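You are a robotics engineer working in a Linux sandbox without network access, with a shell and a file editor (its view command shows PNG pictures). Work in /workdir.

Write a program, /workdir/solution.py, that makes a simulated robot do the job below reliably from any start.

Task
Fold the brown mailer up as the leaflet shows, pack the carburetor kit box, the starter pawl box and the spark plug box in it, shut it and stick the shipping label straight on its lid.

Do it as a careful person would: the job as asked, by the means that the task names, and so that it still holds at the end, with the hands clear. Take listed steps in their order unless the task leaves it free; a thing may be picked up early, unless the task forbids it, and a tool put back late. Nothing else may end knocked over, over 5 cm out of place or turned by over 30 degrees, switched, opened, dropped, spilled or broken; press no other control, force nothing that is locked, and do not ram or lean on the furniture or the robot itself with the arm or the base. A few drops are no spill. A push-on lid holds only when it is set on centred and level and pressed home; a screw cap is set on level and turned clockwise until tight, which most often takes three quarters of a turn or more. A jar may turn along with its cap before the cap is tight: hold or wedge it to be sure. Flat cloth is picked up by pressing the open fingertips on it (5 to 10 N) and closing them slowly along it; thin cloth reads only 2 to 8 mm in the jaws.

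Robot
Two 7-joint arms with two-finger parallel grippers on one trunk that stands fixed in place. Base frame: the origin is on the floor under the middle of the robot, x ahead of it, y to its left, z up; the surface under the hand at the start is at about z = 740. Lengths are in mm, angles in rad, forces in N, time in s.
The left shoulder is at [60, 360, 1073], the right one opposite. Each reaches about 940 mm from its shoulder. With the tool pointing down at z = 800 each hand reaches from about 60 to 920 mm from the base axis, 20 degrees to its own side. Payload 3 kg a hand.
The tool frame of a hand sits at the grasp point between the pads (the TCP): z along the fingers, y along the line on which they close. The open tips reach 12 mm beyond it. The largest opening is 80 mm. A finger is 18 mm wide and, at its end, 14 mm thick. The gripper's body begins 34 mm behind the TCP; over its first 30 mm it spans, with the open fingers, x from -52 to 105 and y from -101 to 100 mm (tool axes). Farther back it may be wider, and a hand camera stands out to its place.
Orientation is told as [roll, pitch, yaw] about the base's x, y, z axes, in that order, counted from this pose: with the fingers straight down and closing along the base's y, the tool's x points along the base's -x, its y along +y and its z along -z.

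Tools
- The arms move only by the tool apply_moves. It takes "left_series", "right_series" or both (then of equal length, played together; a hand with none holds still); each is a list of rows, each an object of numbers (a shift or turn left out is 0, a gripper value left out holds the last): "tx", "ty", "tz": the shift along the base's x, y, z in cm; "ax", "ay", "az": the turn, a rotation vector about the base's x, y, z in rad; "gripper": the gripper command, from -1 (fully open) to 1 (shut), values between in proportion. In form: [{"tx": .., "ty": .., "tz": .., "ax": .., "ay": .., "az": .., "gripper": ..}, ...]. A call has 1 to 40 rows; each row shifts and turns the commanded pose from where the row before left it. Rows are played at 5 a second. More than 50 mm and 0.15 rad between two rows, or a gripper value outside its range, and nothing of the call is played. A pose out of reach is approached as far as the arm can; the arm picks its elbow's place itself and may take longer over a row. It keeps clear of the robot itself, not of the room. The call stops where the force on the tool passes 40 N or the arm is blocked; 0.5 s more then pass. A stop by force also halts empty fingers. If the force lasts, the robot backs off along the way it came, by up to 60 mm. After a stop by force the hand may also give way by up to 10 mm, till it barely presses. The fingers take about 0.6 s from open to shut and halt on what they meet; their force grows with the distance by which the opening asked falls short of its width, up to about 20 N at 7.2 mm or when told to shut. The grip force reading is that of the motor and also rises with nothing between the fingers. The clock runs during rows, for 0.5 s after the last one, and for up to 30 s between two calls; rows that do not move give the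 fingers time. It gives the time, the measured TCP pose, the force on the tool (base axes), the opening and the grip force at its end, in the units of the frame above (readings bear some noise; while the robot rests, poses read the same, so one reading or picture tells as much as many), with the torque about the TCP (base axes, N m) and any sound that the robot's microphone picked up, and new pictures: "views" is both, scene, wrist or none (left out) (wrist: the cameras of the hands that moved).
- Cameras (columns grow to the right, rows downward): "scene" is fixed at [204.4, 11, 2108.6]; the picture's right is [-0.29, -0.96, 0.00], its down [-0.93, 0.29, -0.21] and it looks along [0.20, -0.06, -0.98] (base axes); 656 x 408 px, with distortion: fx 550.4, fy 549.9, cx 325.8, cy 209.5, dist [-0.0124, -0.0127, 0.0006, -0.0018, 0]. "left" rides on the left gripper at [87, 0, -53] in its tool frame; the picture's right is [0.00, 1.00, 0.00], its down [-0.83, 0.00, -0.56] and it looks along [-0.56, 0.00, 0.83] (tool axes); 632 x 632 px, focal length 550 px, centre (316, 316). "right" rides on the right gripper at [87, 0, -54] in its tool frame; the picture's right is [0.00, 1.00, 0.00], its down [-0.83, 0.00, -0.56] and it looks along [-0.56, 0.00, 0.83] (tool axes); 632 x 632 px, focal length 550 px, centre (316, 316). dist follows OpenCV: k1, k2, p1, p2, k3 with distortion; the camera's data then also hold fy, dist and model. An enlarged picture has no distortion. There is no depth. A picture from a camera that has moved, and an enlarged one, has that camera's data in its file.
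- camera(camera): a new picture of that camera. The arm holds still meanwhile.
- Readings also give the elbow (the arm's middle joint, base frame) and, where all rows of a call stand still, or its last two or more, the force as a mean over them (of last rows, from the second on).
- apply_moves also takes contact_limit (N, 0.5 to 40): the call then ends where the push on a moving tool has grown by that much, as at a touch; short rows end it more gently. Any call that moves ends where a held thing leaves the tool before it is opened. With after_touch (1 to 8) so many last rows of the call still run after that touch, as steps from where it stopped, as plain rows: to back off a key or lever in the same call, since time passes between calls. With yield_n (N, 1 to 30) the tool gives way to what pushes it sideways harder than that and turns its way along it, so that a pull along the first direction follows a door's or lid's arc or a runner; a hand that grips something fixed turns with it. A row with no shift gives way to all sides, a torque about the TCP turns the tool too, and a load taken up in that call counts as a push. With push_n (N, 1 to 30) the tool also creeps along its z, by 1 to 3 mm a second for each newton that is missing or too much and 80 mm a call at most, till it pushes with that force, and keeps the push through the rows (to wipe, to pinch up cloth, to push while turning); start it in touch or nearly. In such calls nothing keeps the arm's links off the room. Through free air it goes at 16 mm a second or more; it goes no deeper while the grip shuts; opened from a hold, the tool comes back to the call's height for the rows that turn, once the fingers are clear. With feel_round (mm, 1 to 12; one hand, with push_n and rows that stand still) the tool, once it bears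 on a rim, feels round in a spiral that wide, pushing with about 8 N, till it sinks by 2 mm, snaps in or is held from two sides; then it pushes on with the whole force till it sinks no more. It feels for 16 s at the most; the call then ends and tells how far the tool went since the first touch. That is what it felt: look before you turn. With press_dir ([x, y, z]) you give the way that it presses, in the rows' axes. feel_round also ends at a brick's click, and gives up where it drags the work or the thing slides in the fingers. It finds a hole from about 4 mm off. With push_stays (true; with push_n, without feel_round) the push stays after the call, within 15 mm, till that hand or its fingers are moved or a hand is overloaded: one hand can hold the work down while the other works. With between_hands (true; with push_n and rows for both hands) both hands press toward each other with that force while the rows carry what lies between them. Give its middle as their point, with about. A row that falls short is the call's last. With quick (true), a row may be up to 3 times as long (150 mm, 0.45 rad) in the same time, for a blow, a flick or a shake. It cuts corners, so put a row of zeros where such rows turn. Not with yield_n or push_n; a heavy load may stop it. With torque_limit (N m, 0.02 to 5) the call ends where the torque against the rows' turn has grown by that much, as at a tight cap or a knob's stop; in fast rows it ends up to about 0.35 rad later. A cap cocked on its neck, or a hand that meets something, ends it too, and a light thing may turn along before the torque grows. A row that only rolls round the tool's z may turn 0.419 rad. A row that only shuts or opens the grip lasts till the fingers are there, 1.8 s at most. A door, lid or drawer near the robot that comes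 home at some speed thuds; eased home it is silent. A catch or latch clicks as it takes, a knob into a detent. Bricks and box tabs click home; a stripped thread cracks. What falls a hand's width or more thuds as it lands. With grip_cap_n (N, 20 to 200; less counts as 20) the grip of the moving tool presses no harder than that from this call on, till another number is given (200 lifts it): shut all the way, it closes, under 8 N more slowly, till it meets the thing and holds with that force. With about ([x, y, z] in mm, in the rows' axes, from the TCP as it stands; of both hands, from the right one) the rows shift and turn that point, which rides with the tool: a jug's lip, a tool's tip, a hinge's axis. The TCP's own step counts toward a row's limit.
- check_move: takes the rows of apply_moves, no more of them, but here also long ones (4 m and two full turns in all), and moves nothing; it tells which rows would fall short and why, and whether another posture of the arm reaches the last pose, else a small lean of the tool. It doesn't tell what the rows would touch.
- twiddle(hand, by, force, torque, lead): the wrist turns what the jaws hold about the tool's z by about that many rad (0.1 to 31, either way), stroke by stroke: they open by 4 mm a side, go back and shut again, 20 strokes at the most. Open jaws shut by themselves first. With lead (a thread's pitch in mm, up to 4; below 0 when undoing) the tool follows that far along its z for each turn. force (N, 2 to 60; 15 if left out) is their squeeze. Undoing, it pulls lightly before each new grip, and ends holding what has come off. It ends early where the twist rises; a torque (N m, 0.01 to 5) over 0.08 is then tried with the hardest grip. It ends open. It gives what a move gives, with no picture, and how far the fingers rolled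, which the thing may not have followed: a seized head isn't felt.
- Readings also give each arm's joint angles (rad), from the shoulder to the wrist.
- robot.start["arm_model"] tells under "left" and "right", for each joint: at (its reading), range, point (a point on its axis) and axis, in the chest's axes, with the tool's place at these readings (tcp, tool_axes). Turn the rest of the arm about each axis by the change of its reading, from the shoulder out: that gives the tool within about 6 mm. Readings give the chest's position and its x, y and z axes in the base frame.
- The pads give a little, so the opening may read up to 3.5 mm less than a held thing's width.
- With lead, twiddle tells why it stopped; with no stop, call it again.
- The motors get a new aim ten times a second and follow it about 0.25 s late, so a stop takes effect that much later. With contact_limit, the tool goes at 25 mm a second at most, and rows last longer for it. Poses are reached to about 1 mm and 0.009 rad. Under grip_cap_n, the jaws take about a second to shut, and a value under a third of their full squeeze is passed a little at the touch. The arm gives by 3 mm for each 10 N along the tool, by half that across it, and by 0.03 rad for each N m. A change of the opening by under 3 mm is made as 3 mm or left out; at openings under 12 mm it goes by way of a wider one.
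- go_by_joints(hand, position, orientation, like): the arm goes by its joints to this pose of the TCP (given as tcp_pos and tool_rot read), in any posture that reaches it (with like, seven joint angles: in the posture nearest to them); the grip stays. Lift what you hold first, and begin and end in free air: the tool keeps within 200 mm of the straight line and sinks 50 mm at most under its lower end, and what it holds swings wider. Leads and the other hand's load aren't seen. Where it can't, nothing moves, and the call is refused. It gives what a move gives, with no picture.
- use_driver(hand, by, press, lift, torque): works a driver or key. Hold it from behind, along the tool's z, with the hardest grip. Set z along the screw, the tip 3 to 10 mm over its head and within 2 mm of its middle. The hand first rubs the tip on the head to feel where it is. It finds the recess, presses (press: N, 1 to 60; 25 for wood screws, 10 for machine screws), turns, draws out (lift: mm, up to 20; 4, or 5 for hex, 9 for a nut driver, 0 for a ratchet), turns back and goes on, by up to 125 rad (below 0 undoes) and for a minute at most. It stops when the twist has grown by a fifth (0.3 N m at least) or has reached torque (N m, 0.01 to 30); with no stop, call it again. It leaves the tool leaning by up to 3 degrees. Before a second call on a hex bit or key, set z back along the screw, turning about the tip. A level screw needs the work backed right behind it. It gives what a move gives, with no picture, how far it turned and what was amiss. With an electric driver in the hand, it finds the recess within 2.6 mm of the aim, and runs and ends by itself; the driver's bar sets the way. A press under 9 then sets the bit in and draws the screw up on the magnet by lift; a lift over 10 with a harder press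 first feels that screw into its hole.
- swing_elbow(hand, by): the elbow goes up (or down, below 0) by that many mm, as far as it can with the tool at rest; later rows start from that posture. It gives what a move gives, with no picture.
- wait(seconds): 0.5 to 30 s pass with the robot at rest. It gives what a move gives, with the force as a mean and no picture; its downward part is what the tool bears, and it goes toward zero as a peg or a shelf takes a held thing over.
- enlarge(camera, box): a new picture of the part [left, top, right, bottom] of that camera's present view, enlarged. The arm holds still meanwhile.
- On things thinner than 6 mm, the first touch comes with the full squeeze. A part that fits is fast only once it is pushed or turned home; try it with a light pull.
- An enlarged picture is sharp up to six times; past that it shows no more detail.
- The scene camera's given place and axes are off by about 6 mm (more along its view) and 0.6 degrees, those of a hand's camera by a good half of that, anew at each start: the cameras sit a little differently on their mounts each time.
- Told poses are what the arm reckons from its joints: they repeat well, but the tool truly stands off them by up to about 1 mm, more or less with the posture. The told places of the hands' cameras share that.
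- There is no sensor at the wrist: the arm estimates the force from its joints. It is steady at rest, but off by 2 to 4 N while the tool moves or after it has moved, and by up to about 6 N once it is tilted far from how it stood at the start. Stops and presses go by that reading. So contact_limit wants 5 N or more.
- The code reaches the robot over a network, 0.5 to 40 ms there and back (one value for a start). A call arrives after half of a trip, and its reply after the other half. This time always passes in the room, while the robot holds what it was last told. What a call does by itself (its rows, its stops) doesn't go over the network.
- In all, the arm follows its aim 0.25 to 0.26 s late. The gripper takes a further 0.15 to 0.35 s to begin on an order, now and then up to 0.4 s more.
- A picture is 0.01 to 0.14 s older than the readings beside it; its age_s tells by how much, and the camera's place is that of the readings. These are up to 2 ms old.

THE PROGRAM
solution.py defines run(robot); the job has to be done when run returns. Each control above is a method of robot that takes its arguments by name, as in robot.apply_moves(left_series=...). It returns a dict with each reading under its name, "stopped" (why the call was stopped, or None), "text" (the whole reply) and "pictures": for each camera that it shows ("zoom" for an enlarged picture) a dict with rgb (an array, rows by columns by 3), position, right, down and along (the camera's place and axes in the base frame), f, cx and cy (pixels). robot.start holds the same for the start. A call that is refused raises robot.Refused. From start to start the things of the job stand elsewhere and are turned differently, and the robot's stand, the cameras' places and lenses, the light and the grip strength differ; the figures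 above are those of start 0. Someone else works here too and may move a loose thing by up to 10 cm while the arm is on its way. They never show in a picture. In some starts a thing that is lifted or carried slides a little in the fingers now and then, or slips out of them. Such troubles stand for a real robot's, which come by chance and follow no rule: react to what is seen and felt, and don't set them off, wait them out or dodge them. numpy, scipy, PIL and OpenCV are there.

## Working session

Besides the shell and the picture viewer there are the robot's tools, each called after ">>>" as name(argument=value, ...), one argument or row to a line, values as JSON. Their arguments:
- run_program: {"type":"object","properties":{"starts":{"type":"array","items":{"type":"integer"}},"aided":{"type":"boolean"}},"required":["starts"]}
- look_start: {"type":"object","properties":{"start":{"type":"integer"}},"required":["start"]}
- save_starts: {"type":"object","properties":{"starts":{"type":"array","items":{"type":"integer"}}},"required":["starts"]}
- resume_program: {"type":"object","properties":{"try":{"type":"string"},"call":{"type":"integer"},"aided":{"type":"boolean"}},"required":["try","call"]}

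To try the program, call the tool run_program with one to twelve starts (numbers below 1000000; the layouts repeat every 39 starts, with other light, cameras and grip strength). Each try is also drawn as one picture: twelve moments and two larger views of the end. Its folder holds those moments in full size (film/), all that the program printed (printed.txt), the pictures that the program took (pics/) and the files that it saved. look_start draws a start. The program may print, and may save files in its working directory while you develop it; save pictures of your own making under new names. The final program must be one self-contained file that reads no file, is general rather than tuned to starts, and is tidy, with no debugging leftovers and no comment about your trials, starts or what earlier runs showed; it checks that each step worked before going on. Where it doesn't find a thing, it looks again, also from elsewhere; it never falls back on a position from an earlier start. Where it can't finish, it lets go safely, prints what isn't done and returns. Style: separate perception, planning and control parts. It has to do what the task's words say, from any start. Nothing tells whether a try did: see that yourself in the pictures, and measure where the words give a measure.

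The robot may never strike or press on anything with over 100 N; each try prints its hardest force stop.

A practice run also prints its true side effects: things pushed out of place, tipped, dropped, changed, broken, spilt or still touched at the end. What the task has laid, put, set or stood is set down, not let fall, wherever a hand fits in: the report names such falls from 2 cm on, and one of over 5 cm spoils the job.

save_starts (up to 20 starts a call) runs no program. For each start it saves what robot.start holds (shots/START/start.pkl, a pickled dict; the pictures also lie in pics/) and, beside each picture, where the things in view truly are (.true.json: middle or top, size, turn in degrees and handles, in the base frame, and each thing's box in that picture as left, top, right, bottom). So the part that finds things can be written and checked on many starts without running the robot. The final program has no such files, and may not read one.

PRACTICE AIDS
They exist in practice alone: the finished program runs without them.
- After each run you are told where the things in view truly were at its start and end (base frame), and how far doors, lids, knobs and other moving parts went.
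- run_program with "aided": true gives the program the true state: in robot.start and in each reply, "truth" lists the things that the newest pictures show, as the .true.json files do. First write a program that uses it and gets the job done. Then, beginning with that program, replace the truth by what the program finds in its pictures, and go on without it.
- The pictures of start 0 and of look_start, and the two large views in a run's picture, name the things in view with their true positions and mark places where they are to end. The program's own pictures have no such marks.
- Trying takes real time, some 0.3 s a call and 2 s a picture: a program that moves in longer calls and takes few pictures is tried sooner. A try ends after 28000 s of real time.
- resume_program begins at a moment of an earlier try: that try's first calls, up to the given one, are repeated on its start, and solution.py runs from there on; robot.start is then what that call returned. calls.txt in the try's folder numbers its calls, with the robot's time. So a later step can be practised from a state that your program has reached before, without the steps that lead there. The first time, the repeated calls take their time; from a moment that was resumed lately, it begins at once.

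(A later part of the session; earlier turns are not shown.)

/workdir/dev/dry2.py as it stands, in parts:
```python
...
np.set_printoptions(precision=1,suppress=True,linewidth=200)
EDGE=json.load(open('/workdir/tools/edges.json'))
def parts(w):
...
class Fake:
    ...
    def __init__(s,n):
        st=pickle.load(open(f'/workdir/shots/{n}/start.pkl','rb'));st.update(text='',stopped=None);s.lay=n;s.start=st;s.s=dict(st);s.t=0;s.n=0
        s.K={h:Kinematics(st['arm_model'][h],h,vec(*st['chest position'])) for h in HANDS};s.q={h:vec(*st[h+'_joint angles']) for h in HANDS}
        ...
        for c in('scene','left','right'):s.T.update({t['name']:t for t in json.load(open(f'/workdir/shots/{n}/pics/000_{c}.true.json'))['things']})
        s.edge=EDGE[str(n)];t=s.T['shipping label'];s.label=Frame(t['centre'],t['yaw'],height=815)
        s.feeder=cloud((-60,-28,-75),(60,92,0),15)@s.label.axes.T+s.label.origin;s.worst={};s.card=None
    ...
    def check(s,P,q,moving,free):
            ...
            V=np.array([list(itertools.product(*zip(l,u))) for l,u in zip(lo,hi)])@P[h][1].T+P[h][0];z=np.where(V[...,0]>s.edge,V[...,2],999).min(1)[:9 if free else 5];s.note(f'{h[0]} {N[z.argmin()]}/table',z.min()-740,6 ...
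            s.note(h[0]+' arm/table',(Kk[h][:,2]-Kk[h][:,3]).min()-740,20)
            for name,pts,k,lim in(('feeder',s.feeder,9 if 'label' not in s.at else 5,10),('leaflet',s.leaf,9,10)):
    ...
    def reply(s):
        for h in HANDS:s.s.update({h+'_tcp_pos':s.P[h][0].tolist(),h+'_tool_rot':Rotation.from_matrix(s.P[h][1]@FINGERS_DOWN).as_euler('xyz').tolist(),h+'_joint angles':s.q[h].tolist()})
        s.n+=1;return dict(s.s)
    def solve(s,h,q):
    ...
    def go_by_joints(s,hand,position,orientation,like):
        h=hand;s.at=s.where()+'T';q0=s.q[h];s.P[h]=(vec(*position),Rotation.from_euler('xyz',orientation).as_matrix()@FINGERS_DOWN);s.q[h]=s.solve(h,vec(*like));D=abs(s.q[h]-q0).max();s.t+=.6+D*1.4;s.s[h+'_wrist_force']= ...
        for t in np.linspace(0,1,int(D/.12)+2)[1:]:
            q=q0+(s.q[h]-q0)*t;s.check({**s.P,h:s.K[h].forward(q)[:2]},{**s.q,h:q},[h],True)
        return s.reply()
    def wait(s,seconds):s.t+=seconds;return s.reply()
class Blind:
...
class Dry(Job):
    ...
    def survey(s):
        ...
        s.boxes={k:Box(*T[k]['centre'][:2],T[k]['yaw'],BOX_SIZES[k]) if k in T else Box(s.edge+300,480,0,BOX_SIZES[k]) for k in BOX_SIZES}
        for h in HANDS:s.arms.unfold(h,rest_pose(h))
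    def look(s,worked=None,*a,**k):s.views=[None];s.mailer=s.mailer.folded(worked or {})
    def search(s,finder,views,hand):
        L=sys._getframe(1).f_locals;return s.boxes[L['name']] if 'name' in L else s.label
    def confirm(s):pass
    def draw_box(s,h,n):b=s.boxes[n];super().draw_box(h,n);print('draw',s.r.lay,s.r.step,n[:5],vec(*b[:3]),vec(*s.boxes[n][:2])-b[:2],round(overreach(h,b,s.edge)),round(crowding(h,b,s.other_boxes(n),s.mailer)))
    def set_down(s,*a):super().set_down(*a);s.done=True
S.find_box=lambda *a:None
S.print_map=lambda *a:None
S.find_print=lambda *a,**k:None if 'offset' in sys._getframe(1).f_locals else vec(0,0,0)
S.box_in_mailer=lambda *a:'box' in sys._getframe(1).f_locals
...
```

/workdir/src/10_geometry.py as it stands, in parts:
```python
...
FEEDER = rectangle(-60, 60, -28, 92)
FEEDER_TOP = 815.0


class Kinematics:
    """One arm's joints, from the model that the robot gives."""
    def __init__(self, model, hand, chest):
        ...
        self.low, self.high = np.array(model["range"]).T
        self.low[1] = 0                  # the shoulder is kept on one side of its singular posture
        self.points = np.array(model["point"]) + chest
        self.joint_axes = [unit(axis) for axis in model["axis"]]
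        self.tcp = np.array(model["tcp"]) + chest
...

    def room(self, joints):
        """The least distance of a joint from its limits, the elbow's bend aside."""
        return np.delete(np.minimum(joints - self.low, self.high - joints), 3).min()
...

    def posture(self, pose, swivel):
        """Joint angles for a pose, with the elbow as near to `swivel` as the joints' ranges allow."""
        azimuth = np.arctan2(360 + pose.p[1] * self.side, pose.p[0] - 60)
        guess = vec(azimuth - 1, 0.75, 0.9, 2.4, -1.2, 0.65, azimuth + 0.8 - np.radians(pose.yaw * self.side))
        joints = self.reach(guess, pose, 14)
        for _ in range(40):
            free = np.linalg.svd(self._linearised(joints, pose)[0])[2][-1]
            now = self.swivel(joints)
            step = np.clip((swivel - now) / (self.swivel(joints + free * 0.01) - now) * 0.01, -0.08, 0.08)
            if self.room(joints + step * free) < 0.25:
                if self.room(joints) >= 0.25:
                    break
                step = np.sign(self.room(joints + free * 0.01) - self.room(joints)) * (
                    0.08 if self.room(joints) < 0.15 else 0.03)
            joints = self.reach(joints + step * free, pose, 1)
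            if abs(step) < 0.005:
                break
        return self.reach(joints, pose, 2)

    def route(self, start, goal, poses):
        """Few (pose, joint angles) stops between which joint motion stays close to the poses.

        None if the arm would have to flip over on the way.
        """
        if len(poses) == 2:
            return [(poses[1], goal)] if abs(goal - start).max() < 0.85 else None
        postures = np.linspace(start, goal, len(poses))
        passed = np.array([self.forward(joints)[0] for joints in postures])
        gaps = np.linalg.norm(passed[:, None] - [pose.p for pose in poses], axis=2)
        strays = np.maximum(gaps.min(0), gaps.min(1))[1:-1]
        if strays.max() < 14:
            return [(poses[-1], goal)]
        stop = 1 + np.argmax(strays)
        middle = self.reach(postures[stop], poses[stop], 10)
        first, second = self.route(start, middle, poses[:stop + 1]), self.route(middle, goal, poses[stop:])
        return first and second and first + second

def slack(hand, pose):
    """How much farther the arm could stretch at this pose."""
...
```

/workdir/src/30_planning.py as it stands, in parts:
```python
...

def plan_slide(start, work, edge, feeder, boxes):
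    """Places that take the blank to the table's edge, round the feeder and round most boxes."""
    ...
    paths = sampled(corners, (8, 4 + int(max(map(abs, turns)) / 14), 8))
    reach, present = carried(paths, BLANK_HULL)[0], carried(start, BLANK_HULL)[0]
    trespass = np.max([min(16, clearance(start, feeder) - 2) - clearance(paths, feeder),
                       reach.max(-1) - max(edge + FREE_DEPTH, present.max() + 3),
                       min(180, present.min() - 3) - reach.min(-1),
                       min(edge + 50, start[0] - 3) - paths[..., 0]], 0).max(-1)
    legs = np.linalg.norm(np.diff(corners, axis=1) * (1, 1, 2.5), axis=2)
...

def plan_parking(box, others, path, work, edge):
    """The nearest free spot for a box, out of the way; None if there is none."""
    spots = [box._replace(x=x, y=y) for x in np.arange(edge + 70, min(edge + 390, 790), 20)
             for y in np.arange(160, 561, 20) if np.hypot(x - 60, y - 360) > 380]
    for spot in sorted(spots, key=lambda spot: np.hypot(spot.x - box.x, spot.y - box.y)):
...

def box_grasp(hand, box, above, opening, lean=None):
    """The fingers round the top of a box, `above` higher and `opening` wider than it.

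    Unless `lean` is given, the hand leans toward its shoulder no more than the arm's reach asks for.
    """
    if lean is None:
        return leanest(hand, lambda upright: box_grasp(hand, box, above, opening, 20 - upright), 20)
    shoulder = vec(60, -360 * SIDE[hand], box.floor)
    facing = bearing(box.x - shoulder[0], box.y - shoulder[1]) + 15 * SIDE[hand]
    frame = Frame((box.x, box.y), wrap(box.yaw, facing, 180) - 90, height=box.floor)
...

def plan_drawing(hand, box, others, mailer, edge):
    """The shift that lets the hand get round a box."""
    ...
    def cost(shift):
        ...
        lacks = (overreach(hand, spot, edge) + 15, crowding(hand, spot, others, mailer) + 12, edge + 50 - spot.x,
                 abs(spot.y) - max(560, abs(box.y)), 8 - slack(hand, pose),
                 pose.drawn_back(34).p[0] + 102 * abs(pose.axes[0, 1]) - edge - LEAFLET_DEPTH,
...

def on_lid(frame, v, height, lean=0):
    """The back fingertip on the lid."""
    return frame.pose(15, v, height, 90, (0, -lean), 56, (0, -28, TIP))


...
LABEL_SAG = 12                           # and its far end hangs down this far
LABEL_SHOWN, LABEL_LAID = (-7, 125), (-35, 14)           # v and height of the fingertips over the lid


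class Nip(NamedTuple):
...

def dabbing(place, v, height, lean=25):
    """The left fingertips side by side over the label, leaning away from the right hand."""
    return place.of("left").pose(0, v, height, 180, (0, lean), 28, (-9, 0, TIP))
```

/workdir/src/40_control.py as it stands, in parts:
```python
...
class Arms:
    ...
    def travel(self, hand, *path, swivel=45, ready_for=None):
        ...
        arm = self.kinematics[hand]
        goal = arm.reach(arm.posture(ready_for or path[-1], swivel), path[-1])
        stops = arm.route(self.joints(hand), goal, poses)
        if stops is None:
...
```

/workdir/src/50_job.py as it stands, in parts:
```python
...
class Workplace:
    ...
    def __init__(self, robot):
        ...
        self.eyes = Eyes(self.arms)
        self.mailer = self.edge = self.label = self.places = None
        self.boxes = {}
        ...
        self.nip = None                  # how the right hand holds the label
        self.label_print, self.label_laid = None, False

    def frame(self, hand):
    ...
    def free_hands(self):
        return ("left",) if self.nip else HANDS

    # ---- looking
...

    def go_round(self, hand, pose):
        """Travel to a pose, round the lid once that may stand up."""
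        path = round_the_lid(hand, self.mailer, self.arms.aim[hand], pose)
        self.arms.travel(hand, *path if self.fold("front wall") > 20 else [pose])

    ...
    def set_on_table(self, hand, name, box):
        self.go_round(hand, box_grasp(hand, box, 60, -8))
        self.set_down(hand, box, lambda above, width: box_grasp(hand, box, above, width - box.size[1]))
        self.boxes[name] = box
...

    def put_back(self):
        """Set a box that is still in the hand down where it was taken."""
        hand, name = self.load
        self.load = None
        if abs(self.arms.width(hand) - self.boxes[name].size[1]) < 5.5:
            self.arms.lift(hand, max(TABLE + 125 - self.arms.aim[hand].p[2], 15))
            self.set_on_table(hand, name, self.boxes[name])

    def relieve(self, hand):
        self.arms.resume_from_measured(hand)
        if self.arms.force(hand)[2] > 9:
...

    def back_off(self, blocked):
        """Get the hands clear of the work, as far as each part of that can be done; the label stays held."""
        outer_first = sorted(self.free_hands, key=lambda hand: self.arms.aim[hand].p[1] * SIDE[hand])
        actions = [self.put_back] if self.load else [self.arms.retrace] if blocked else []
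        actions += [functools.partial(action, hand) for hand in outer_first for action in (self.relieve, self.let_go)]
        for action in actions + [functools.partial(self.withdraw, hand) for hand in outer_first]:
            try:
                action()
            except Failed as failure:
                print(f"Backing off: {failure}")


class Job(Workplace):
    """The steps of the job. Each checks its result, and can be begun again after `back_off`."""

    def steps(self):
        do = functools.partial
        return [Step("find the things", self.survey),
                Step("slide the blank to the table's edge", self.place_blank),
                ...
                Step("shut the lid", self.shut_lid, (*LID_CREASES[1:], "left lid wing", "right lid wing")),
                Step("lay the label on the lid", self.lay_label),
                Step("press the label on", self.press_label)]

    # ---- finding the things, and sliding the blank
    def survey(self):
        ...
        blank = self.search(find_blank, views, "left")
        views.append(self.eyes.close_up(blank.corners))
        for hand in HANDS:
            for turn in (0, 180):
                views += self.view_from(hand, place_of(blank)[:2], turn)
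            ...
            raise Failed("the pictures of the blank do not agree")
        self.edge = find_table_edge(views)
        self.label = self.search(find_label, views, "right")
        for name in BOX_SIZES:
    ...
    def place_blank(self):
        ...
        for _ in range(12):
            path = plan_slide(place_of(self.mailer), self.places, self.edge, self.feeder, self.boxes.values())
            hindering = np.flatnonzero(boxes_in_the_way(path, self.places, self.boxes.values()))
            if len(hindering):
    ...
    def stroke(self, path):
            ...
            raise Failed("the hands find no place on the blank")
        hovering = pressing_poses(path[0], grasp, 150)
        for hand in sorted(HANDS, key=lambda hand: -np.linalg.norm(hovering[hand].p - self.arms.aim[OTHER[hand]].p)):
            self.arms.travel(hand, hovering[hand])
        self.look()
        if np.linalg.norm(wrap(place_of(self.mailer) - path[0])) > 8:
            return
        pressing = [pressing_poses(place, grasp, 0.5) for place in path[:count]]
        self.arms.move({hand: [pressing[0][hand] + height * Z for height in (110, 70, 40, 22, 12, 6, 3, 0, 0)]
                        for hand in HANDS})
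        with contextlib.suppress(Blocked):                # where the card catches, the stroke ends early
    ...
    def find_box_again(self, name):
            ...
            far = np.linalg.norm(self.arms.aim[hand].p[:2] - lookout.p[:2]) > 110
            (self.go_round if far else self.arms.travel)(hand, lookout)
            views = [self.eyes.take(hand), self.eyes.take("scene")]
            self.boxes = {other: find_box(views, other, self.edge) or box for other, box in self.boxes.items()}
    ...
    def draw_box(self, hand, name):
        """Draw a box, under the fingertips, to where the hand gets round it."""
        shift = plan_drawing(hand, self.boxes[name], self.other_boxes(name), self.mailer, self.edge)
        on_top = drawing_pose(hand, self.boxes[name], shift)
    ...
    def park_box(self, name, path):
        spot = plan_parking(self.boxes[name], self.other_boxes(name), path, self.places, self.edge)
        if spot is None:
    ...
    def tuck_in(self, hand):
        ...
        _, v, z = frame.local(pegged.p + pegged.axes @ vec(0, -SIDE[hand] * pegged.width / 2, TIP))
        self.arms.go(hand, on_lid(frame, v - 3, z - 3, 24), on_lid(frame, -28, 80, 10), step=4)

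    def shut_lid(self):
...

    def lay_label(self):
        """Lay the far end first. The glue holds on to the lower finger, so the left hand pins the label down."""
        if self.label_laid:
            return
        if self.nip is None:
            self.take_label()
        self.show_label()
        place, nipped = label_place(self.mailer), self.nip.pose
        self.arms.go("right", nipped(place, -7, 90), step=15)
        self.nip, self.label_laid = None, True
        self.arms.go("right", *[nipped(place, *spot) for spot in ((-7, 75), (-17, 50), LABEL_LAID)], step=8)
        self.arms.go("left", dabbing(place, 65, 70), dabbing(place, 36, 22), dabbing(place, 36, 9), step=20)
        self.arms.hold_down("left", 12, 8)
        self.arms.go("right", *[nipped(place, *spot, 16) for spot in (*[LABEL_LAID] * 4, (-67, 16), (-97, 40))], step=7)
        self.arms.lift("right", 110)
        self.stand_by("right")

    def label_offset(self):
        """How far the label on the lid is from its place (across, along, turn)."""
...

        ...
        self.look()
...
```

```bash
cd /workdir; cp -r src /tmp/src_077; cat tools/ed.py; cat > /tmp/p1.py <<'E'
import sys;sys.path.insert(0,'/workdir/tools')
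from ed import *
sub('''        self.low[1] = 0                  # the shoulder is kept on one side of its singular posture
''','''        self.low[1] = 0                  # the shoulder is kept on one side of its singular posture
        self.wall = np.inf               # how far out the elbow would meet a wall
''')
sub('''    def room(self, joints):
''','''    def overhang(self, joints):
        """How much nearer to the wall the elbow is than it should be."""
        return -self.side * self.forward(joints)[2][3, 1] - self.wall + ELBOW_MARGIN

    def room(self, joints):
''')
between('    def posture(self, pose, swivel):','    def route(','''    def posture(self, pose, swivel):
        """Joint angles for a pose, with the elbow swung out."""
        azimuth = np.arctan2(360 + pose.p[1] * self.side, pose.p[0] - 60)
        guess = vec(azimuth - 1, 0.75, 0.9, 2.4, -1.2, 0.65, azimuth + 0.8 - np.radians(pose.yaw * self.side))
        return self.swung(self.reach(guess, pose, 14), pose, swivel)

    def swung(self, joints, pose, swivel):
        """The posture with the elbow as near to `swivel` as the joints' ranges and the wall allow."""
        def excess(joints):
            return max(self.swivel(joints) - swivel, self.overhang(joints) / 4)

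        for _ in range(40):
            free = np.linalg.svd(self._linearised(joints, pose)[0])[2][-1]
            now = excess(joints)
            step = np.clip(now / (now - excess(joints + free * 0.01)) * 0.01, -0.08, 0.08)
            if self.room(joints + step * free) < 0.25 and self.overhang(joints + step * free) < -8:
                if self.room(joints) >= 0.25:
                    break
                step = np.sign(self.room(joints + free * 0.01) - self.room(joints)) * (
                    0.08 if self.room(joints) < 0.15 else 0.03)
            joints = self.reach(joints + step * free, pose, 1)
            if abs(step) < 0.005:
                break
        return self.reach(joints, pose, 2)

    def off_the_wall(self, joints, pose):
        return self.swung(joints, pose, self.swivel(joints)) if self.overhang(joints) > 5 else joints

''')
sub('''        strays = np.maximum(gaps.min(0), gaps.min(1))[1:-1]
''','''        strays = np.max([gaps.min(0), gaps.min(1), [self.overhang(joints) for joints in postures]], 0)[1:-1]
''')
sub('''        middle = self.reach(postures[stop], poses[stop], 10)
''','''        middle = self.off_the_wall(self.reach(postures[stop], poses[stop], 10), poses[stop])
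''')
sub('''FEEDER_TOP = 815.0
''','''FEEDER_TOP = 815.0
LEAST_TABLE_END = 540.0                  # a wall stands at the table's left end, at least this far out
ELBOW_MARGIN = 60                        # the elbow's middle keeps this far from the table's end
''')
between('def slack(hand, pose):','\n\n\n# =====','''def flange(hand, pose):
    """The way from the shoulder to the top of the hand."""
    return pose.drawn_back(207).p - vec(60, -360 * SIDE[hand], 1073)


def slack(hand, pose):
    """How much farther the arm could stretch at this pose."""
    axial = flange(hand, pose) @ pose.axes[:, 2]
    return 719 - np.hypot(axial, np.linalg.norm(np.cross(flange(hand, pose), pose.axes[:, 2])) - 88)''') if False else None
E
tail -8 src/10_geometry.py
```

```text
import glob
def sub(a,b,f=None):
    fs=[g for g in ([f] if f else sorted(glob.glob('/workdir/src/*.py'))) if a in open(g).read()]
    assert len(fs)==1 and open(fs[0]).read().count(a)==1,(a[:70],fs)
    s=open(fs[0]).read();open(fs[0],'w').write(s.replace(a,b))
def between(a,z,b):
    """replace from a up to (not including) z"""
    fs=[g for g in sorted(glob.glob('/workdir/src/*.py')) if a in open(g).read()];assert len(fs)==1,(a,fs)
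    s=open(fs[0]).read();assert s.count(a)==1,a;i=s.index(a);j=s.index(z,i+1) if z else len(s);open(fs[0],'w').write(s[:i]+b+s[j:])


def slack(hand, pose):
    """How much farther the arm could stretch at this pose."""
    along = pose.axes[:, 2]
    flange = pose.p - 207 * along - vec(60, -360 * SIDE[hand], 1073)
    axial = flange @ along
    return 719 - np.hypot(axial, np.linalg.norm(flange - axial * along) - 88)
```

```bash
cd /workdir; cat > /tmp/p1.py <<'E'
import sys;sys.path.insert(0,'/workdir/tools')
from ed import *
sub('''        self.low[1] = 0                  # the shoulder is kept on one side of its singular posture
''','''        self.low[1] = 0                  # the shoulder is kept on one side of its singular posture
        self.wall = LEAST_TABLE_END if hand == "left" else np.inf
''')
sub('''    def room(self, joints):
''','''    def overhang(self, joints):
        """How much nearer to the wall the elbow is than it should be."""
        return self.forward(joints)[2][3, 1] + ELBOW_MARGIN - self.wall

    def room(self, joints):
''')
sub('''    def posture(self, pose, swivel):
        """Joint angles for a pose, with the elbow as near to `swivel` as the joints' ranges allow."""
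''','''    def _swing(self, joints, pose, measure, goal):
        """The joint motion that leaves the tool at rest, and a step along it that takes `measure` toward `goal`."""
        free, now = np.linalg.svd(self._linearised(joints, pose)[0])[2][-1], measure(joints)
        return free, np.clip((goal - now) / (measure(joints + free * 0.01) - now) * 0.01, -0.08, 0.08)

    def off_the_wall(self, joints, pose):
        """The nearest posture for a pose in which the elbow keeps its distance from the wall."""
        for _ in range(60):
            if self.overhang(joints) < 1:
                break
            free, step = self._swing(joints, pose, self.overhang, 0)
            joints = self.reach(joints + step * free, pose, 1)
        return joints

    def posture(self, pose, swivel):
        """Joint angles for a pose, with the elbow as near to `swivel` as the joints and the wall allow."""
''')
sub('''            free = np.linalg.svd(self._linearised(joints, pose)[0])[2][-1]
            now = self.swivel(joints)
            step = np.clip((swivel - now) / (self.swivel(joints + free * 0.01) - now) * 0.01, -0.08, 0.08)
''','''            free, step = self._swing(joints, pose, self.swivel, swivel)
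''')
sub('''        return self.reach(joints, pose, 2)

    def route''','''        return self.reach(self.off_the_wall(joints, pose), pose, 2)

    def route''')
sub('''        strays = np.maximum(gaps.min(0), gaps.min(1))[1:-1]
''','''        strays = np.max([gaps.min(0), gaps.min(1), [self.overhang(joints) for joints in postures]], 0)[1:-1]
''')
sub('''        middle = self.reach(postures[stop], poses[stop], 10)
''','''        middle = self.off_the_wall(self.reach(postures[stop], poses[stop], 10), poses[stop])
''')
sub('''FEEDER_TOP = 815.0
''','''FEEDER_TOP = 815.0
LEAST_TABLE_END = 540.0                  # a wall stands at the table's left end, which lies at least this far out
ELBOW_MARGIN = 60                        # the middle of the elbow keeps this far from there
HAND_MARGIN = 125                        # and the fingers this far
''')
between('def slack(hand, pose):',None,'''def arm_span(hand, pose):
    """The way from the shoulder to the top of the hand."""
    return pose.drawn_back(207).p - vec(60, -360 * SIDE[hand], 1073)


def slack(hand, pose):
    """How much farther the arm could stretch at this pose."""
    span, along = arm_span(hand, pose), pose.axes[:, 2]
    return 719 - np.hypot(span @ along, np.linalg.norm(np.cross(span, along)) - 88)
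''')
sub('''        goal = arm.reach(arm.posture(ready_for or path[-1], swivel), path[-1])
''','''        goal = arm.off_the_wall(arm.reach(arm.posture(ready_for or path[-1], swivel), path[-1]), path[-1])
''')
# perception
open('/workdir/src/20_perception.py','a').write('''
def find_table_end(views):
    """The y up to which the grey table is seen to reach on the left, where a wooden wall stands."""
    xs, ys = np.arange(480, 960, 8.0), np.arange(400, 900, 4.0)
    grey = merged_map(views, [np.sign(0.35 - view.tone[..., 0] + view.tone[..., 2]) for view in views], xs, ys)
    return max(float(ys[np.argmax(np.cumsum(grey.mean(0) - 0.02))]), LEAST_TABLE_END)
''')
# planning
sub('def plan_slide(start, work, edge, feeder, boxes):','def plan_slide(start, work, edge, end, feeder, boxes):')
sub('''    reach, present = carried(paths, BLANK_HULL)[0], carried(start, BLANK_HULL)[0]
''','''    (reach, aside), present = carried(paths, BLANK_HULL), carried(start, BLANK_HULL)[0]
''')
sub('''                       min(180, present.min() - 3) - reach.min(-1),
''','''                       min(180, present.min() - 3) - reach.min(-1), aside.max(-1) - end,
''')
sub('def plan_parking(box, others, path, work, edge):','def plan_parking(box, others, path, work, edge, end):')
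sub('for y in np.arange(160, 561, 20) if','for y in np.arange(min(end - HAND_MARGIN, 560), 150, -20) if')
between('def box_grasp(hand, box, above, opening, lean=None):','    shoulder = vec(60','''def box_grasp(hand, box, above, opening, lean=None):
    """The fingers round the top of a box, `above` higher and `opening` wider than it.

    Unless `lean` is given, the hand leans toward or away from its shoulder no more than the arm asks for.
    """
    if lean is None:
        return max((box_grasp(hand, box, above, opening, lean) for lean in sorted(range(-32, 21, 2), key=abs)),
                   key=lambda pose: min(0, slack(hand, pose) - 14, np.linalg.norm(arm_span(hand, pose)) - 330))
''')
sub('def plan_drawing(hand, box, others, mailer, edge):','def plan_drawing(hand, box, others, mailer, edge, end):')
sub('abs(spot.y) - max(560, abs(box.y))','abs(spot.y) - max(end - HAND_MARGIN, abs(box.y))')
sub('''def on_lid(frame, v, height, lean=0):
    """The back fingertip on the lid."""
    return frame.pose(15, v, height, 90, (0, -lean), 56, (0, -28, TIP))
''','''def on_lid(frame, v, height, lean=0, width=56):
    """The back fingertip on the lid."""
    return frame.pose(15, v, height, 90, (0, -lean), width, (0, -width / 2, TIP))
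''')
sub('''        self.arms.go(hand, on_lid(frame, v - 3, z - 3, 24), on_lid(frame, -28, 80, 10), step=4)
''','''        self.arms.go(hand, on_lid(frame, v - 1, z - 1, 18, pegged.width), on_lid(frame, v - 3, z - 3, 14),
                     on_lid(frame, -28, 80, 10), step=4, turn=5)
''')
sub('''def dabbing(place, v, height, lean=25):
    """The left fingertips side by side over the label, leaning away from the right hand."""
    return place.of("left").pose(0, v, height, 180, (0, lean), 28, (-9, 0, TIP))
''','''def dabbing(place, v, height, lean=25):
    """The lower edge of the left fingertips over the label, leaning away from the right hand."""
    return place.of("left").pose(0, v, height, 180, (0, lean), 28, (9, 0, TIP))
''')
# job
sub('self.mailer = self.edge = self.label = self.places = None','self.mailer = self.edge = self.end = self.label = self.places = None')
sub('''        views.append(self.eyes.close_up(blank.corners))
        for hand in HANDS:
''','''        views += [self.eyes.close_up(blank.corners), *self.view_from("left", (650, 370), 0, 300)]
        for hand in HANDS:
''')
sub('''        self.edge = find_table_edge(views)
''','''        self.edge, self.end = find_table_edge(views), find_table_end(views)
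        self.arms.kinematics["left"].wall = self.end
''')
sub('''            path = plan_slide(place_of(self.mailer), self.places, self.edge, self.feeder, self.boxes.values())
''','''            path = plan_slide(place_of(self.mailer), self.places, self.edge, self.end, self.feeder,
                              self.boxes.values())
''')
sub('self.other_boxes(name), self.mailer, self.edge)','self.other_boxes(name), self.mailer, self.edge, self.end)')
sub('path, self.places, self.edge)','path, self.places, self.edge, self.end)')
E
python3 /tmp/p1.py; grep -n "dabbing" src/*.py; tail -5 src/20_perception.py | head -1; sed -n 140,152p src/20_perception.py
```

```text
src/30_planning.py:573:def dabbing(place, v, height, lean=25):
src/50_job.py:657:        self.arms.travel("left", dabbing(place, 95, 175, 15), ready_for=dabbing(place, 36, 0))
src/50_job.py:676:        self.arms.go("left", dabbing(place, 65, 70), dabbing(place, 36, 22), dabbing(place, 36, 9), step=20)
src/50_job.py:694:            self.arms.travel("left", dabbing(place, 36, 90))
src/50_job.py:696:            self.arms.go("left", self.arms.aim["left"] + 12 * Z, dabbing(place, v, 8), step=15)
def find_table_end(views):
    last = np.flatnonzero(support > 0.7 * support.max())[-1]
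    first = max(last - 6, 0)
    return float(xs[first + np.argmax(support[first:last + 1])] + 4)



def find_table_end(views):
    """The y up to which the grey table is seen to reach on the left, where a wooden wall stands."""
    xs, ys = np.arange(480, 960, 8.0), np.arange(400, 900, 4.0)
    grey = merged_map(views, [np.sign(0.35 - view.tone[..., 0] + view.tone[..., 2]) for view in views], xs, ys)
    return max(float(ys[np.argmax(np.cumsum(grey.mean(0) - 0.02))]), LEAST_TABLE_END)
```

```bash
cd /workdir; cat > /tmp/p2.py <<'E'
import sys;sys.path.insert(0,'/workdir/tools')
from ed import *
sub('''+ 4)



def find_table_end''','''+ 4)


def find_table_end''')
sub('''LABEL_SHOWN, LABEL_LAID = (-7, 125), (-35, 14)           # v and height of the fingertips over the lid
''','''LABEL_SHOWN, LABEL_LAID = (-7, 125), (-35, 14)           # v and height of the fingertips over the lid
LABEL_PINNED = 37                        # v at which the left hand holds its far end down
''')
sub('def dabbing(place, v, height, lean=25):','def dabbing(place, v, height, lean=28):')
sub('dabbing(place, 95, 175, 15), ready_for=dabbing(place, 36, 0))','dabbing(place, 112, 170, 15), ready_for=dabbing(place, LABEL_PINNED, 0))')
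between('    def lay_label(self):','def carry_out','''    def lay_label(self):
        """Lay the far end first. The glue holds on to the lower finger, so the left hand pins the label down."""
        if self.nip is None:
            self.take_label()
        self.show_label()
        place, nipped = label_place(self.mailer), self.nip.pose
        self.arms.go("right", nipped(place, -7, 90), step=15)
        self.nip, self.laid_with = None, self.nip
        self.arms.go("right", *[nipped(place, *spot) for spot in ((-7, 75), (-17, 50), LABEL_LAID)], step=8)
        self.arms.go("left", dabbing(place, 80, 62), *[dabbing(place, LABEL_PINNED, height) for height in (14, 2)],
                     step=20)
        self.arms.hold_down("left", 14, 8)
        self.arms.go("right", *[nipped(place, *spot, 16) for spot in (*[LABEL_LAID] * 4, (-67, 16), (-97, 40))], step=7)
        self.arms.lift("right", 110)
        self.arms.grip("right", 0)       # a label that has come away with the finger is nipped again
        self.stand_by("right")

    def press_label(self):
        """Dab the label down from the end that sticks already."""
        place = label_place(self.mailer)
        if self.arms.aim["left"].p[2] > place.origin[2] + 40:
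            self.arms.travel("left", dabbing(place, LABEL_PINNED, 85))
        for v in (22, 7, -8, -21, -32, -42):
            self.arms.go("left", self.arms.aim["left"] + 12 * Z, dabbing(place, v, 1), step=15)
            self.arms.bear("left", 8)
        self.arms.lift("left", 100)
        self.stand_by("left")

    def label_offset(self):
        """How far the label on the lid is from its place (across, along, turn); None if it is not there."""
        self.look()
        place = label_place(self.mailer)
        offsets = (find_print(view, self.label_print, place.origin, place.axes, reach=40) for view in self.views)
        return next((offset for offset in offsets if offset is not None), None)

    def stick_label(self):
        if self.laid_with is None:
            self.lay_label()
        self.press_label()
        offset = self.label_offset()
        if offset is None:
            self.nip, self.laid_with = self.laid_with, None
            raise Failed("the label is not on the lid")
        if np.any(abs(offset) > (28, 11, 6)):
            raise Failed("the label is askew or off the lid's edge")


''')
sub('''                Step("lay the label on the lid", self.lay_label),
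                Step("press the label on", self.press_label)]
''','''                Step("stick the label on the lid", self.stick_label)]
''')
sub('''        self.label_print, self.label_laid = None, False
''','''        self.laid_with = None            # how it held the label that it has laid
        self.label_print = None
''')
sub('''        return ("left",) if self.nip else HANDS
''','''        return [hand for hand in HANDS if hand not in (self.nip and "right", self.load and self.load[0])]
''')
between('    def put_back(self):','    def relieve','''    def put_back(self):
        """Set a box that is still in the hand down where it was taken."""
        if self.load:
            hand, name = self.load
            if abs(self.arms.width(hand) - self.boxes[name].size[1]) < 5.5:
                self.arms.lift(hand, max(TABLE + 125 - self.arms.aim[hand].p[2], 15))
                self.set_on_table(hand, name, self.boxes[name])
            self.load = None

''')
between('    def back_off(self, blocked):','class Job','''    def back_off(self, blocked):
        """Get the hands clear of the work, as far as each part of that can be done; what they carry stays held."""
        def attempt(action, *arguments):
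            try:
                action(*arguments)
            except Failed as failure:
                print(f"Backing off: {failure}")

        attempt(self.arms.retrace if blocked and not self.load else self.put_back)
        outer_first = sorted(self.free_hands, key=lambda hand: self.arms.aim[hand].p[1] * SIDE[hand])
        for hand in outer_first:
            attempt(self.relieve, hand)
            attempt(self.let_go, hand)
        for hand in outer_first:
            attempt(self.withdraw, hand)


''')
sub('''                if attempt and job.mailer:
''','''                if attempt and job.mailer:
                    job.put_back()
''')
sub('''        hovering = pressing_poses(path[0], grasp, 150)
        for hand in sorted(HANDS, key=lambda hand: -np.linalg.norm(hovering[hand].p - self.arms.aim[OTHER[hand]].p)):
            self.arms.travel(hand, hovering[hand])
''','''        hovering = pressing_poses(path[0], grasp, 150)
        pressing = [pressing_poses(place, grasp, 0.5) for place in path[:count]]
        for hand in sorted(HANDS, key=lambda hand: -np.linalg.norm(hovering[hand].p - self.arms.aim[OTHER[hand]].p)):
            self.arms.travel(hand, hovering[hand])
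''')
sub('''            return
        pressing = [pressing_poses(place, grasp, 0.5) for place in path[:count]]
''','''            return
''')
E
python3 /tmp/p2.py
python3 - <<'E'
import json
json.dump({str(i):e for i,e in enumerate([700,700,700,650,700,600,600,700,600,550,650,650,550,700,650,600,700,600,600,650,750,550,600,750,650,650,600,750,600,650,700,650,650,700,700,650,600,650,600])},open('/workdir/tools/ends.json','w'))
f='/workdir/dev/dry2.py';s=open(f).read()
s=s.replace("EDGE=json.load(open('/workdir/tools/edges.json'))","EDGE={k:round(v/50)*50+3 for k,v in json.load(open('/workdir/tools/edges.json')).items()};END=json.load(open('/workdir/tools/ends.json'))")
s=s.replace("s.edge=EDGE[str(n)];","s.edge=EDGE[str(n)];s.end=END[str(n)];")
s=s.replace("            s.note(h[0]+' arm/table'","            if h=='left':s.note('ELBOW/wall',s.end-25-Kk[h][0,1],10);s.note('HAND/wall',s.end+45-max(V[...,1].max(),(Kk[h][12:,1]+Kk[h][12:,3]+20).max()),20)\n            s.note(h[0]+' cramp',np.linalg.norm(P[h][0]-207*P[h][1][:,2]-(60,-360*SIDE[h],1073))-300,15)\n            s.note(h[0]+' arm/table'")
s=s.replace("        for h in HANDS:s.arms.unfold(h,rest_pose(h))\n","        for h in HANDS:s.arms.unfold(h,rest_pose(h))\n        b=s.mailer;s.mailer=None;s.view_from('left',(650,370),0,300)\n        for h in HANDS:\n            for t in(0,180):s.view_from(h,place_of(b)[:2],t)\n            s.arms.travel(h,rest_pose(h))\n        s.mailer=b;s.end=s.arms.kinematics['left'].wall=s.r.end+4\n")
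s=s.replace("        s.s[h+'_wrist_force']=[0,0,0]\n","        s.s[h+'_wrist_force']=[0,0,0]\n")
s=s.replace("    def wait(s,seconds)","    def wait(s,seconds)")
s=s.replace("S.find_print=lambda *a,**k:None if 'offset' in sys._getframe(1).f_locals else vec(0,0,0)","S.find_print=lambda *a,**k:None if 'offset' in sys._getframe(1).f_locals else vec(0,0,0)")
open(f,'w').write(s)
E
time OMP_NUM_THREADS=1 python3 dev/dry2.py 9,21,12,28 | cut -c1-260
```

```text
9 735s 385 calls [453. -30. 430. -30. 450. -30. 440. -40.] 
21 714s 372 calls [403. -30. 403. -30. 443. -30. 440. -40.] 
12 739s 382 calls [403. -23. 403. -23. 443. -23. 440. -40.] 
28 758s 392 calls [353. -30. 353. -30. 413.   0. 413. -40.] 
0.T | l j2neg -7@9 ; r j2neg -17@28,-15@9
1.set_down:157<set_on_table:167 | l f-/box 7@9 ; ELBOW/wall 4@21,6@28
2.fold_front_wall:379 | r cam/hand 15@9,15@12(x4)
3.press:113<hold_base:390 | r j7 0@28,7@12(x3)
4.fold_back_wall:433 | r j7 5@28
7.stand_by:101<fold_ear:457T | l j2neg -5@9,-4@12(x3) ; l body/front wall 4@28 ; l f-/left front ear -5@28 ; l u-/left front ear -2@28 ; l body/left front ear -2@28
9.lock_side:501<roll_side:528 | l j2neg -18@28,-7@9(x4)
9.stand_by:101<roll_side:531 | l j2neg -31@28,-17@9(x3)
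9.stand_by:101<roll_side:531T | l j2neg -23@28,-19@21(x4) ; ELBOW/wall 6@9,6@12
12.pick_box:332<pack:354 | ELBOW/wall 6@12,7@21
12.pick_box:333<pack:354 | ELBOW/wall -3@21,2@12
12.pick_box:337<pack:354 | ELBOW/wall 9@12
14.fold_wing:568 | l j2neg -44@9,-44@12
14.stand_by:101<fold_wing:569 | l j2neg -53@9,-53@12
14.stand_by:101<fold_wing:569T | l j2neg -41@9,-41@12 ; ELBOW/wall 6@9,6@12
16.hold_rim:577<fold_flap:585T | r j4 9@28
18.take_label:644<lay_label:674T | r cramp -40@12,-12@9
18.take_label:648<lay_label:674 | r cramp -46@12,-19@9
18.take_label:649<lay_label:674 | r cramp -24@12,2@9
18.take_label:650<lay_label:674 | r cramp -24@12,3@9
18.take_label:652<lay_label:674 | r cramp -25@12,3@9
18.show_label:661<lay_label:675T | r cramp -36@9,-28@12
18.stand_by:101<lay_label:686T | r cramp 13@28
real	0m30.525s
user	0m57.487s
sys	0m0.836s
```

```bash
cd /workdir; cat > /tmp/p3.py <<'E'
import sys;sys.path.insert(0,'/workdir/tools')
from ed import *
sub('''    def go_round(self, hand, pose):
''','''    def go_round(self, hand, pose, ready_for=None):
''')
sub('''if self.fold("front wall") > 20 else [pose])''','''if self.fold("front wall") > 20 else [pose], ready_for=ready_for)''')
sub('''            (self.go_round if far else self.arms.travel)(hand, lookout)
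''','''            (self.go_round if far else self.arms.travel)(hand, lookout, ready_for=lookout + -110 * Z)
''')
sub('''        self.go_round(hand, box_grasp(hand, box, 60, -8))
''','''        self.go_round(hand, box_grasp(hand, box, 60, -8), ready_for=box_grasp(hand, box, 0, -8))
''')
E
python3 /tmp/p3.py; time OMP_NUM_THREADS=1 python3 dev/dry2.py all | cut -c1-260
```

```text
draw 10 12 start [800. 320.  99.] [-55.   0.] 29 -166
draw 23 1 start [757. 246.  75.] [-57.5  99.6] 36 -114
draw 25 12 start [ 887.  227. -118.] [-80.   0.] 61 -159
draw 20 1 carbu [737. 305. -99.] [-30.3 -17.5] 16 -28
draw 32 11 carbu [755. 308.  87.] [-55.   0.] 33 -81
0.T | l j2neg -41@23,-41@30(x28) ; r j2neg -21@10,-21@36(x12) ; HAND/wall -39@4
1.set_down:157<set_on_table:167 | l f-/box 4@1,6@5(x4)
1.pick_box:337<park_box:349 | l reach -18@10,-3@12 ; l j2neg -22@12,-9@10
1.go_round:106<set_on_table:166T | l j2neg -17@12,-4@10
1.pick_box:332<park_box:349 | l reach -3@12
1.pick_box:333<park_box:349 | l body/leaflet 7@20
1.set_down:163<set_on_table:167 | l j2neg -10@21
1.stroke:282<place_blank:271T | l j2neg -4@21
1.draw_box:320<pick_box:330 | l body/leaflet 9@23
2.fold_front_wall:379 | r cam/hand 15@0,15@1(x39)
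2.fold_front_wall:383 | r hand/arm 24@35
3.press:113<hold_base:390 | r j7 0@14,0@28(x13)
4.fold_back_wall:433 | r j7 5@28,6@14(x3)
7.stand_by:101<fold_ear:457T | l j2neg -13@14,-7@17(x7) ; l body/front wall 4@28 ; l f-/left front ear -5@28 ; l u-/left front ear -2@28 ; l body/left front ear -2@28
9.lock_side:501<roll_side:528 | l j2neg -18@28,-13@18(x13)
9.stand_by:101<roll_side:531T | l j2neg -23@28,-21@36(x13) ; ELBOW/wall 6@9,6@12
9.stand_by:101<roll_side:531 | l j2neg -31@28,-28@18(x5)
9.raise_side:468<roll_side:517 | l f+/box 7@24,9@38
9.raise_side:472<roll_side:517 | l f+/box 10@38
11.pick_box:337<pack:354 | l j2neg -3@12 ; l reach -4@36
12.go_round:106<find_box_again:307T | l j2neg -23@21
12.draw_box:320<pick_box:330 | l f-/leaflet -2@25 ; l blk/leaflet 0@25
12.draw_box:321<pick_box:330 | l blk/leaflet 7@25
12.pick_box:333<pack:354 | l body/leaflet 7@25,8@37
14.fold_wing:568 | l j2neg -44@9,-44@12
14.stand_by:101<fold_wing:569 | l j2neg -53@9,-53@12
14.stand_by:101<fold_wing:569T | l j2neg -41@9,-41@12 ; ELBOW/wall 6@9,6@12
16.pinch_flap:545<fold_flap:586 | r reach -3@20
16.hold_rim:577<fold_flap:585T | r j4 7@27,7@33(x3)
16.hold_rim:579<fold_flap:585 | r j4 9@27,9@33
17.stand_by:101<shut_lid:626T | l body/left lid wing 8@0
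17.shut_lid:625 | r j4 9@27,9@33
18.take_label:644<lay_label:674T | r cramp -55@32,-40@12(x11) ; r j6 4@14
18.take_label:648<lay_label:674 | r cramp -67@32,-51@36(x12) ; r j6 5@34
18.take_label:649<lay_label:674 | r cramp -47@32,-32@36(x9) ; r j6 8@34
18.take_label:650<lay_label:674 | r cramp -46@32,-30@36(x9)
18.take_label:652<lay_label:674 | r cramp -48@32,-32@36(x9)
18.show_label:661<lay_label:675T | r cramp -46@14,-36@9(x10)
18.lay_label:680<stick_label:708 | l blk/hand 3@10,3@26(x4)
18.lay_label:683<stick_label:708 | r body/hand 6@10,6@26(x4)
18.stand_by:101<lay_label:686T | r hand/arm 21@10,21@36(x5) ; r cramp 9@27,9@33(x3)
real	4m19.446s
user	8m18.906s
sys	0m3.484s
```

```bash
cd /workdir; python3 - <<'E'
f='/workdir/dev/dry2.py';s=open(f).read()
s=s.replace("        s.n+=1;return dict(s.s)","        if '-v' in sys.argv and FROM<=s.step:print(s.at,*[f\"{h[0]} {s.P[h][0].round()} q{np.array2string(s.q[h],precision=2)} e{s.K[h].forward(s.q[h])[2][3,1]:.0f} sw{s.K[h].swivel(s.q[h]):.0f}\" for h in HANDS if s.last.get(h) is not s.q[h]]);s.last=dict(s.q)\n        s.last=dict(s.q);s.n+=1;return dict(s.s)")
s=s.replace("s.t=0;s.n=0","s.t=0;s.n=0;s.last={}")
open(f,'w').write(s)
import pickle
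st=pickle.load(open('shots/4/start.pkl','rb'));print({k:v for k,v in st.items() if k.startswith('left')})
E
OMP_NUM_THREADS=1 python3 dev/dry2.py 4 0 1 -v | head -5| cut -c1-200; OMP_NUM_THREADS=1 python3 dev/dry2.py 10 1 2 -v | grep -B3 -A4 "pick_box:337" | cut -c1-200;  OMP_NUM_THREADS=1 python3 dev/dry2.py 28 7 8 -v | cut -c1-200; OMP_NUM_THREADS=1 python3 dev/dry2.py 9 14 15 -v | cut -c1-200
```

```text
{'left_tcp_pos': [318.8, 690.1, 1022.6], 'left_tool_rot': [0.0, 0.002, -0.002], 'left_wrist_force': [0.0, 0.0, 0.0], 'left_wrist_torque': [0.0, 0.0, 0.0], 'left_grip_width': 79.9, 'left_grasp_force': 0.2, 'left_joint angles': [-0.915, -0.325, 0.009, 2.552, 0.002, 0.916, -0.909], 'left_elbow': [47.1, 342.0, 1399.0]}
0.T l [510. 390. 982.] q[-2.02  0.41  1.97  2.48 -0.49  0.89 -1.27] e480 sw23 r [ 620. -122.  995.] q[ 0.31  0.26  0.09  1.94 -0.03  0.95  0.42] e-303 sw1
0.T r [ 510. -390.  982.] q[-1.8   0.77  1.8   2.44 -0.86  1.11 -1.01] e-579 sw45
0.view_from:81T l [ 505.  390. 1052.] q[-2.22  0.48  2.22  2.41 -0.43  1.07  0.27] e481 sw24
0.view_from:81T l [ 487.  207. 1033.] q[-1.68  0.49  2.08  2.41 -0.49  1.04  0.72] e480 sw27
0.view_from:81T l [ 477.  101. 1022.] q[-1.13  0.6   1.79  2.29 -0.67  1.1   1.05] e474 sw36
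1.pick_box:332<park_box:349 l [740. 204. 785.] q[-0.45  1.13  0.88  1.5  -0.98  1.    0.15] e437 sw45
1.pick_box:333<park_box:349 l [740. 204. 757.] q[-0.43  1.18  0.85  1.47 -1.    0.97  0.16] e433 sw45
1.pick_box:334<park_box:349
1.pick_box:337<park_box:349 l [740. 204. 862.] q[-0.5   1.01  0.97  1.53 -0.91  1.09  0.13] e441 sw44
1.go_round:106<set_on_table:166T l [682. 296. 839.] q[-0.82  0.94  1.04  1.86 -1.    0.98  0.13] e516 sw44
1.go_round:106<set_on_table:166T l [623. 389. 817.] q[-1.1   0.91  1.07  2.08 -1.1   0.89  0.07] e572 sw44
1.set_down:157<set_on_table:167 l [623. 389. 757.] q[-1.02  1.01  0.95  2.03 -1.2   0.83  0.12] e574 sw45
1.set_down:163<set_on_table:167 l [623. 389. 882.] q[-1.2   0.82  1.21  2.1  -0.98  0.97  0.01] e565 sw43
--
1.pick_box:332<park_box:349 l [433. 263. 790.] q[-0.63  0.34  0.7   2.68 -0.86  0.29  1.61] e415 sw13
1.pick_box:333<park_box:349 l [433. 263. 762.] q[-0.5   0.44  0.54  2.63 -1.04  0.26  1.75] e418 sw13
1.pick_box:334<park_box:349
1.pick_box:337<park_box:349 l [433. 263. 867.] q[-1.28 -0.09  1.58  2.78  0.22  0.39  0.83] e307 sw-5
1.go_round:106<set_on_table:166T l [443. 429. 822.] q[-1.65  0.58  1.26  2.65 -1.14  0.61  1.34] e561 sw32
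1.set_down:157<set_on_table:167 l [443. 429. 762.] q[-1.41  0.7   0.96  2.57 -1.39  0.57  1.51] e587 sw34
1.set_down:163<set_on_table:167 l [443. 429. 887.] q[-1.98  0.56  1.66  2.69 -0.91  0.73  1.19] e540 sw32
1.stroke:282<place_blank:271
--
1.stroke:289<place_blank:271 l [479. 219. 753.] q[-0.78  0.78  0.91  2.41 -1.31  0.61 -0.1 ] e496 sw35 r [547. -33. 753.] q[-0.36  1.08  0.98  1.94 -1.23  0.89 -0.53] e-402 sw49
1.stroke:291<place_blank:271 l [479. 219. 913.] q[-1.32  0.55  1.59  2.53 -0.8   0.81 -0.41] e497 sw32 r [547. -33. 913.] q[-0.55  0.86  1.28  2.01 -0.97  1.08 -0.63] e-425 sw47
10 99s 54 calls [453.  93. 430.  93. 490. 123. 440.  13.] 
1.pick_box:337<park_box:349 | l reach -18@10 ; l j2neg -9@10
1.go_round:106<set_on_table:166T | l j2neg -4@10
7.fold_ear:445
7.fold_ear:445T l [462. 209. 898.] q[-1.44  0.65  1.5   2.7  -0.34  0.38 -1.22] e544 sw37
7.press:110<fold_ear:447
7.press:110<fold_ear:447T r [ 413. -189.  877.] q[-1.4   0.79  1.48  2.74 -1.04  0.55 -0.56] e-572 sw45
7.press:113<fold_ear:447 r [ 413. -189.  774.] q[-0.95  0.79  0.93  2.61 -1.4   0.3  -0.34] e-532 sw38
7.press:114<fold_ear:447
7.press:114<fold_ear:447
7.fold_ear:451 l [462. 144. 786.] q[-0.7   0.72  0.88  2.6  -0.36  0.02 -1.18] e472 sw33
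7.fold_ear:452 l [450.  15. 785.] q[ 1.44  0.58 -0.56  2.37  0.63  0.16  0.36] e137 sw-17
7.fold_ear:452
7.fold_ear:454 l [433.  80. 787.] q[ 1.08  0.41 -0.29  2.54  0.63  0.05 -0.16] e196 sw-7
7.fold_ear:456 l [422.  84. 851.] q[ 1.47  0.21 -0.72  2.65  0.35  0.18  0.08] e241 sw-8
7.stand_by:101<fold_ear:457 l [422.  84. 891.] q[ 1.76  0.05 -1.09  2.66 -0.06  0.28  0.38] e295 sw-2
7.stand_by:101<fold_ear:457T l [ 480.  251. 1017.] q[-1.69  0.73  1.97  2.49 -0.66  1.05 -0.83] e554 sw41
7.stand_by:101<fold_ear:457T l [480. 251. 927.] q[-1.51  0.67  1.67  2.56 -0.81  0.82 -0.77] e544 sw38
7.fold_ear:459 r [ 413. -189.  904.] q[-1.5   0.76  1.63  2.76 -0.91  0.59 -0.63] e-569 sw44
28 350s 165 calls [353. -30. 353. -30. 413.   0. 413. -40.] 
7.stand_by:101<fold_ear:457T | l body/front wall 4@28 ; l f-/left front ear -5@28 ; l u-/left front ear -2@28 ; l body/left front ear -2@28 ; l f+/table -5@28
14.stand_by:101<fold_wing:556T l [452.  86. 914.] q[-0.91  0.62  1.48  2.42 -0.85  0.82  0.45] e460 sw36
14.stand_by:101<fold_wing:556T l [473. 221. 927.] q[-1.49  0.5   1.71  2.59 -0.63  0.71 -0.83] e494 sw29
14.pinch_flap:543<fold_wing:560
14.pinch_flap:543<fold_wing:560T r [ 525. -230.  966.] q[-1.27  0.81  1.57  2.26 -0.63  1.14 -0.83] e-553 sw48
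14.pinch_flap:543<fold_wing:560T r [ 572. -168. 1012.] q[-0.87  0.81  1.37  1.84 -0.33  1.43 -0.88] e-492 sw47
14.pinch_flap:543<fold_wing:560T r [595. -78. 998.] q[-0.51  0.77  1.12  1.65 -0.21  1.38 -0.87] e-416 sw40
14.pinch_flap:545<fold_wing:560 r [570. -78. 949.] q[-0.55  0.78  1.11  1.8  -0.23  1.25 -0.87] e-426 sw39
14.pinch_flap:546<fold_wing:560
14.fold_wing:561
14.fold_wing:561T l [513. 194. 942.] q[-1.15  0.59  1.46  2.31 -0.38  0.96 -0.96] e494 sw34
14.fold_wing:561T l [553. 168. 957.] q[-0.89  0.77  1.28  1.99 -0.27  1.24 -0.95] e494 sw42
14.fold_wing:561T l [560. 118. 932.] q[-0.78  0.96  1.29  1.92 -0.44  1.23 -0.79] e494 sw52
14.fold_wing:563 l [534. 100. 881.] q[-0.74  0.99  1.23  2.01 -0.49  1.1  -0.76] e492 sw52
14.fold_wing:564 l [495.   3. 888.] q[ 0.08  0.33  0.6   2.29 -1.16  0.47  1.65] e301 sw11
14.fold_wing:564
14.fold_wing:566 l [494.  64. 971.] q[-0.68  0.15  1.26  2.3  -0.05  0.75  0.37] e344 sw8
14.fold_wing:568 l [434. 174. 971.] q[-0.55 -0.44  0.99  2.6   0.64  0.87 -0.28] e252 sw-22
14.stand_by:101<fold_wing:569 l [ 434.  174. 1011.] q[-0.52 -0.53  0.92  2.56  0.64  1.01 -0.28] e246 sw-26
14.stand_by:101<fold_wing:569T l [ 473.  221. 1017.] q[-1.72  0.61  2.05  2.51 -0.54  0.97 -0.85] e519 sw33
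14.stand_by:101<fold_wing:569T l [473. 221. 927.] q[-1.49  0.5   1.71  2.59 -0.63  0.71 -0.83] e494 sw29
14.release_flap:552<fold_wing:570 r [ 597.  -94. 1001.] q[-0.55  0.76  1.13  1.66 -0.21  1.39 -0.89] e-423 sw40
14.release_flap:553<fold_wing:570 r [ 581. -226. 1009.] q[-0.9   0.63  1.22  1.84 -0.18  1.43 -1.09] e-475 sw35
14.stand_by:101<fold_wing:571T r [ 539. -251.  973.] q[-1.26  0.7   1.52  2.19 -0.47  1.16 -0.97] e-531 sw41
14.stand_by:101<fold_wing:571T r [ 486. -281.  927.] q[-1.56  0.78  1.66  2.55 -0.91  0.9  -0.78] e-576 sw45
9 583s 294 calls [453. -30. 430. -30. 450. -30. 440. -40.] 
14.fold_wing:568 | l j2neg -44@9
14.stand_by:101<fold_wing:569 | l j2neg -53@9
14.stand_by:101<fold_wing:569T | l j2neg -41@9 ; ELBOW/wall 6@9Exception ignored on flushing sys.stdout:
BrokenPipeError: [Errno 32] Broken pipe
```

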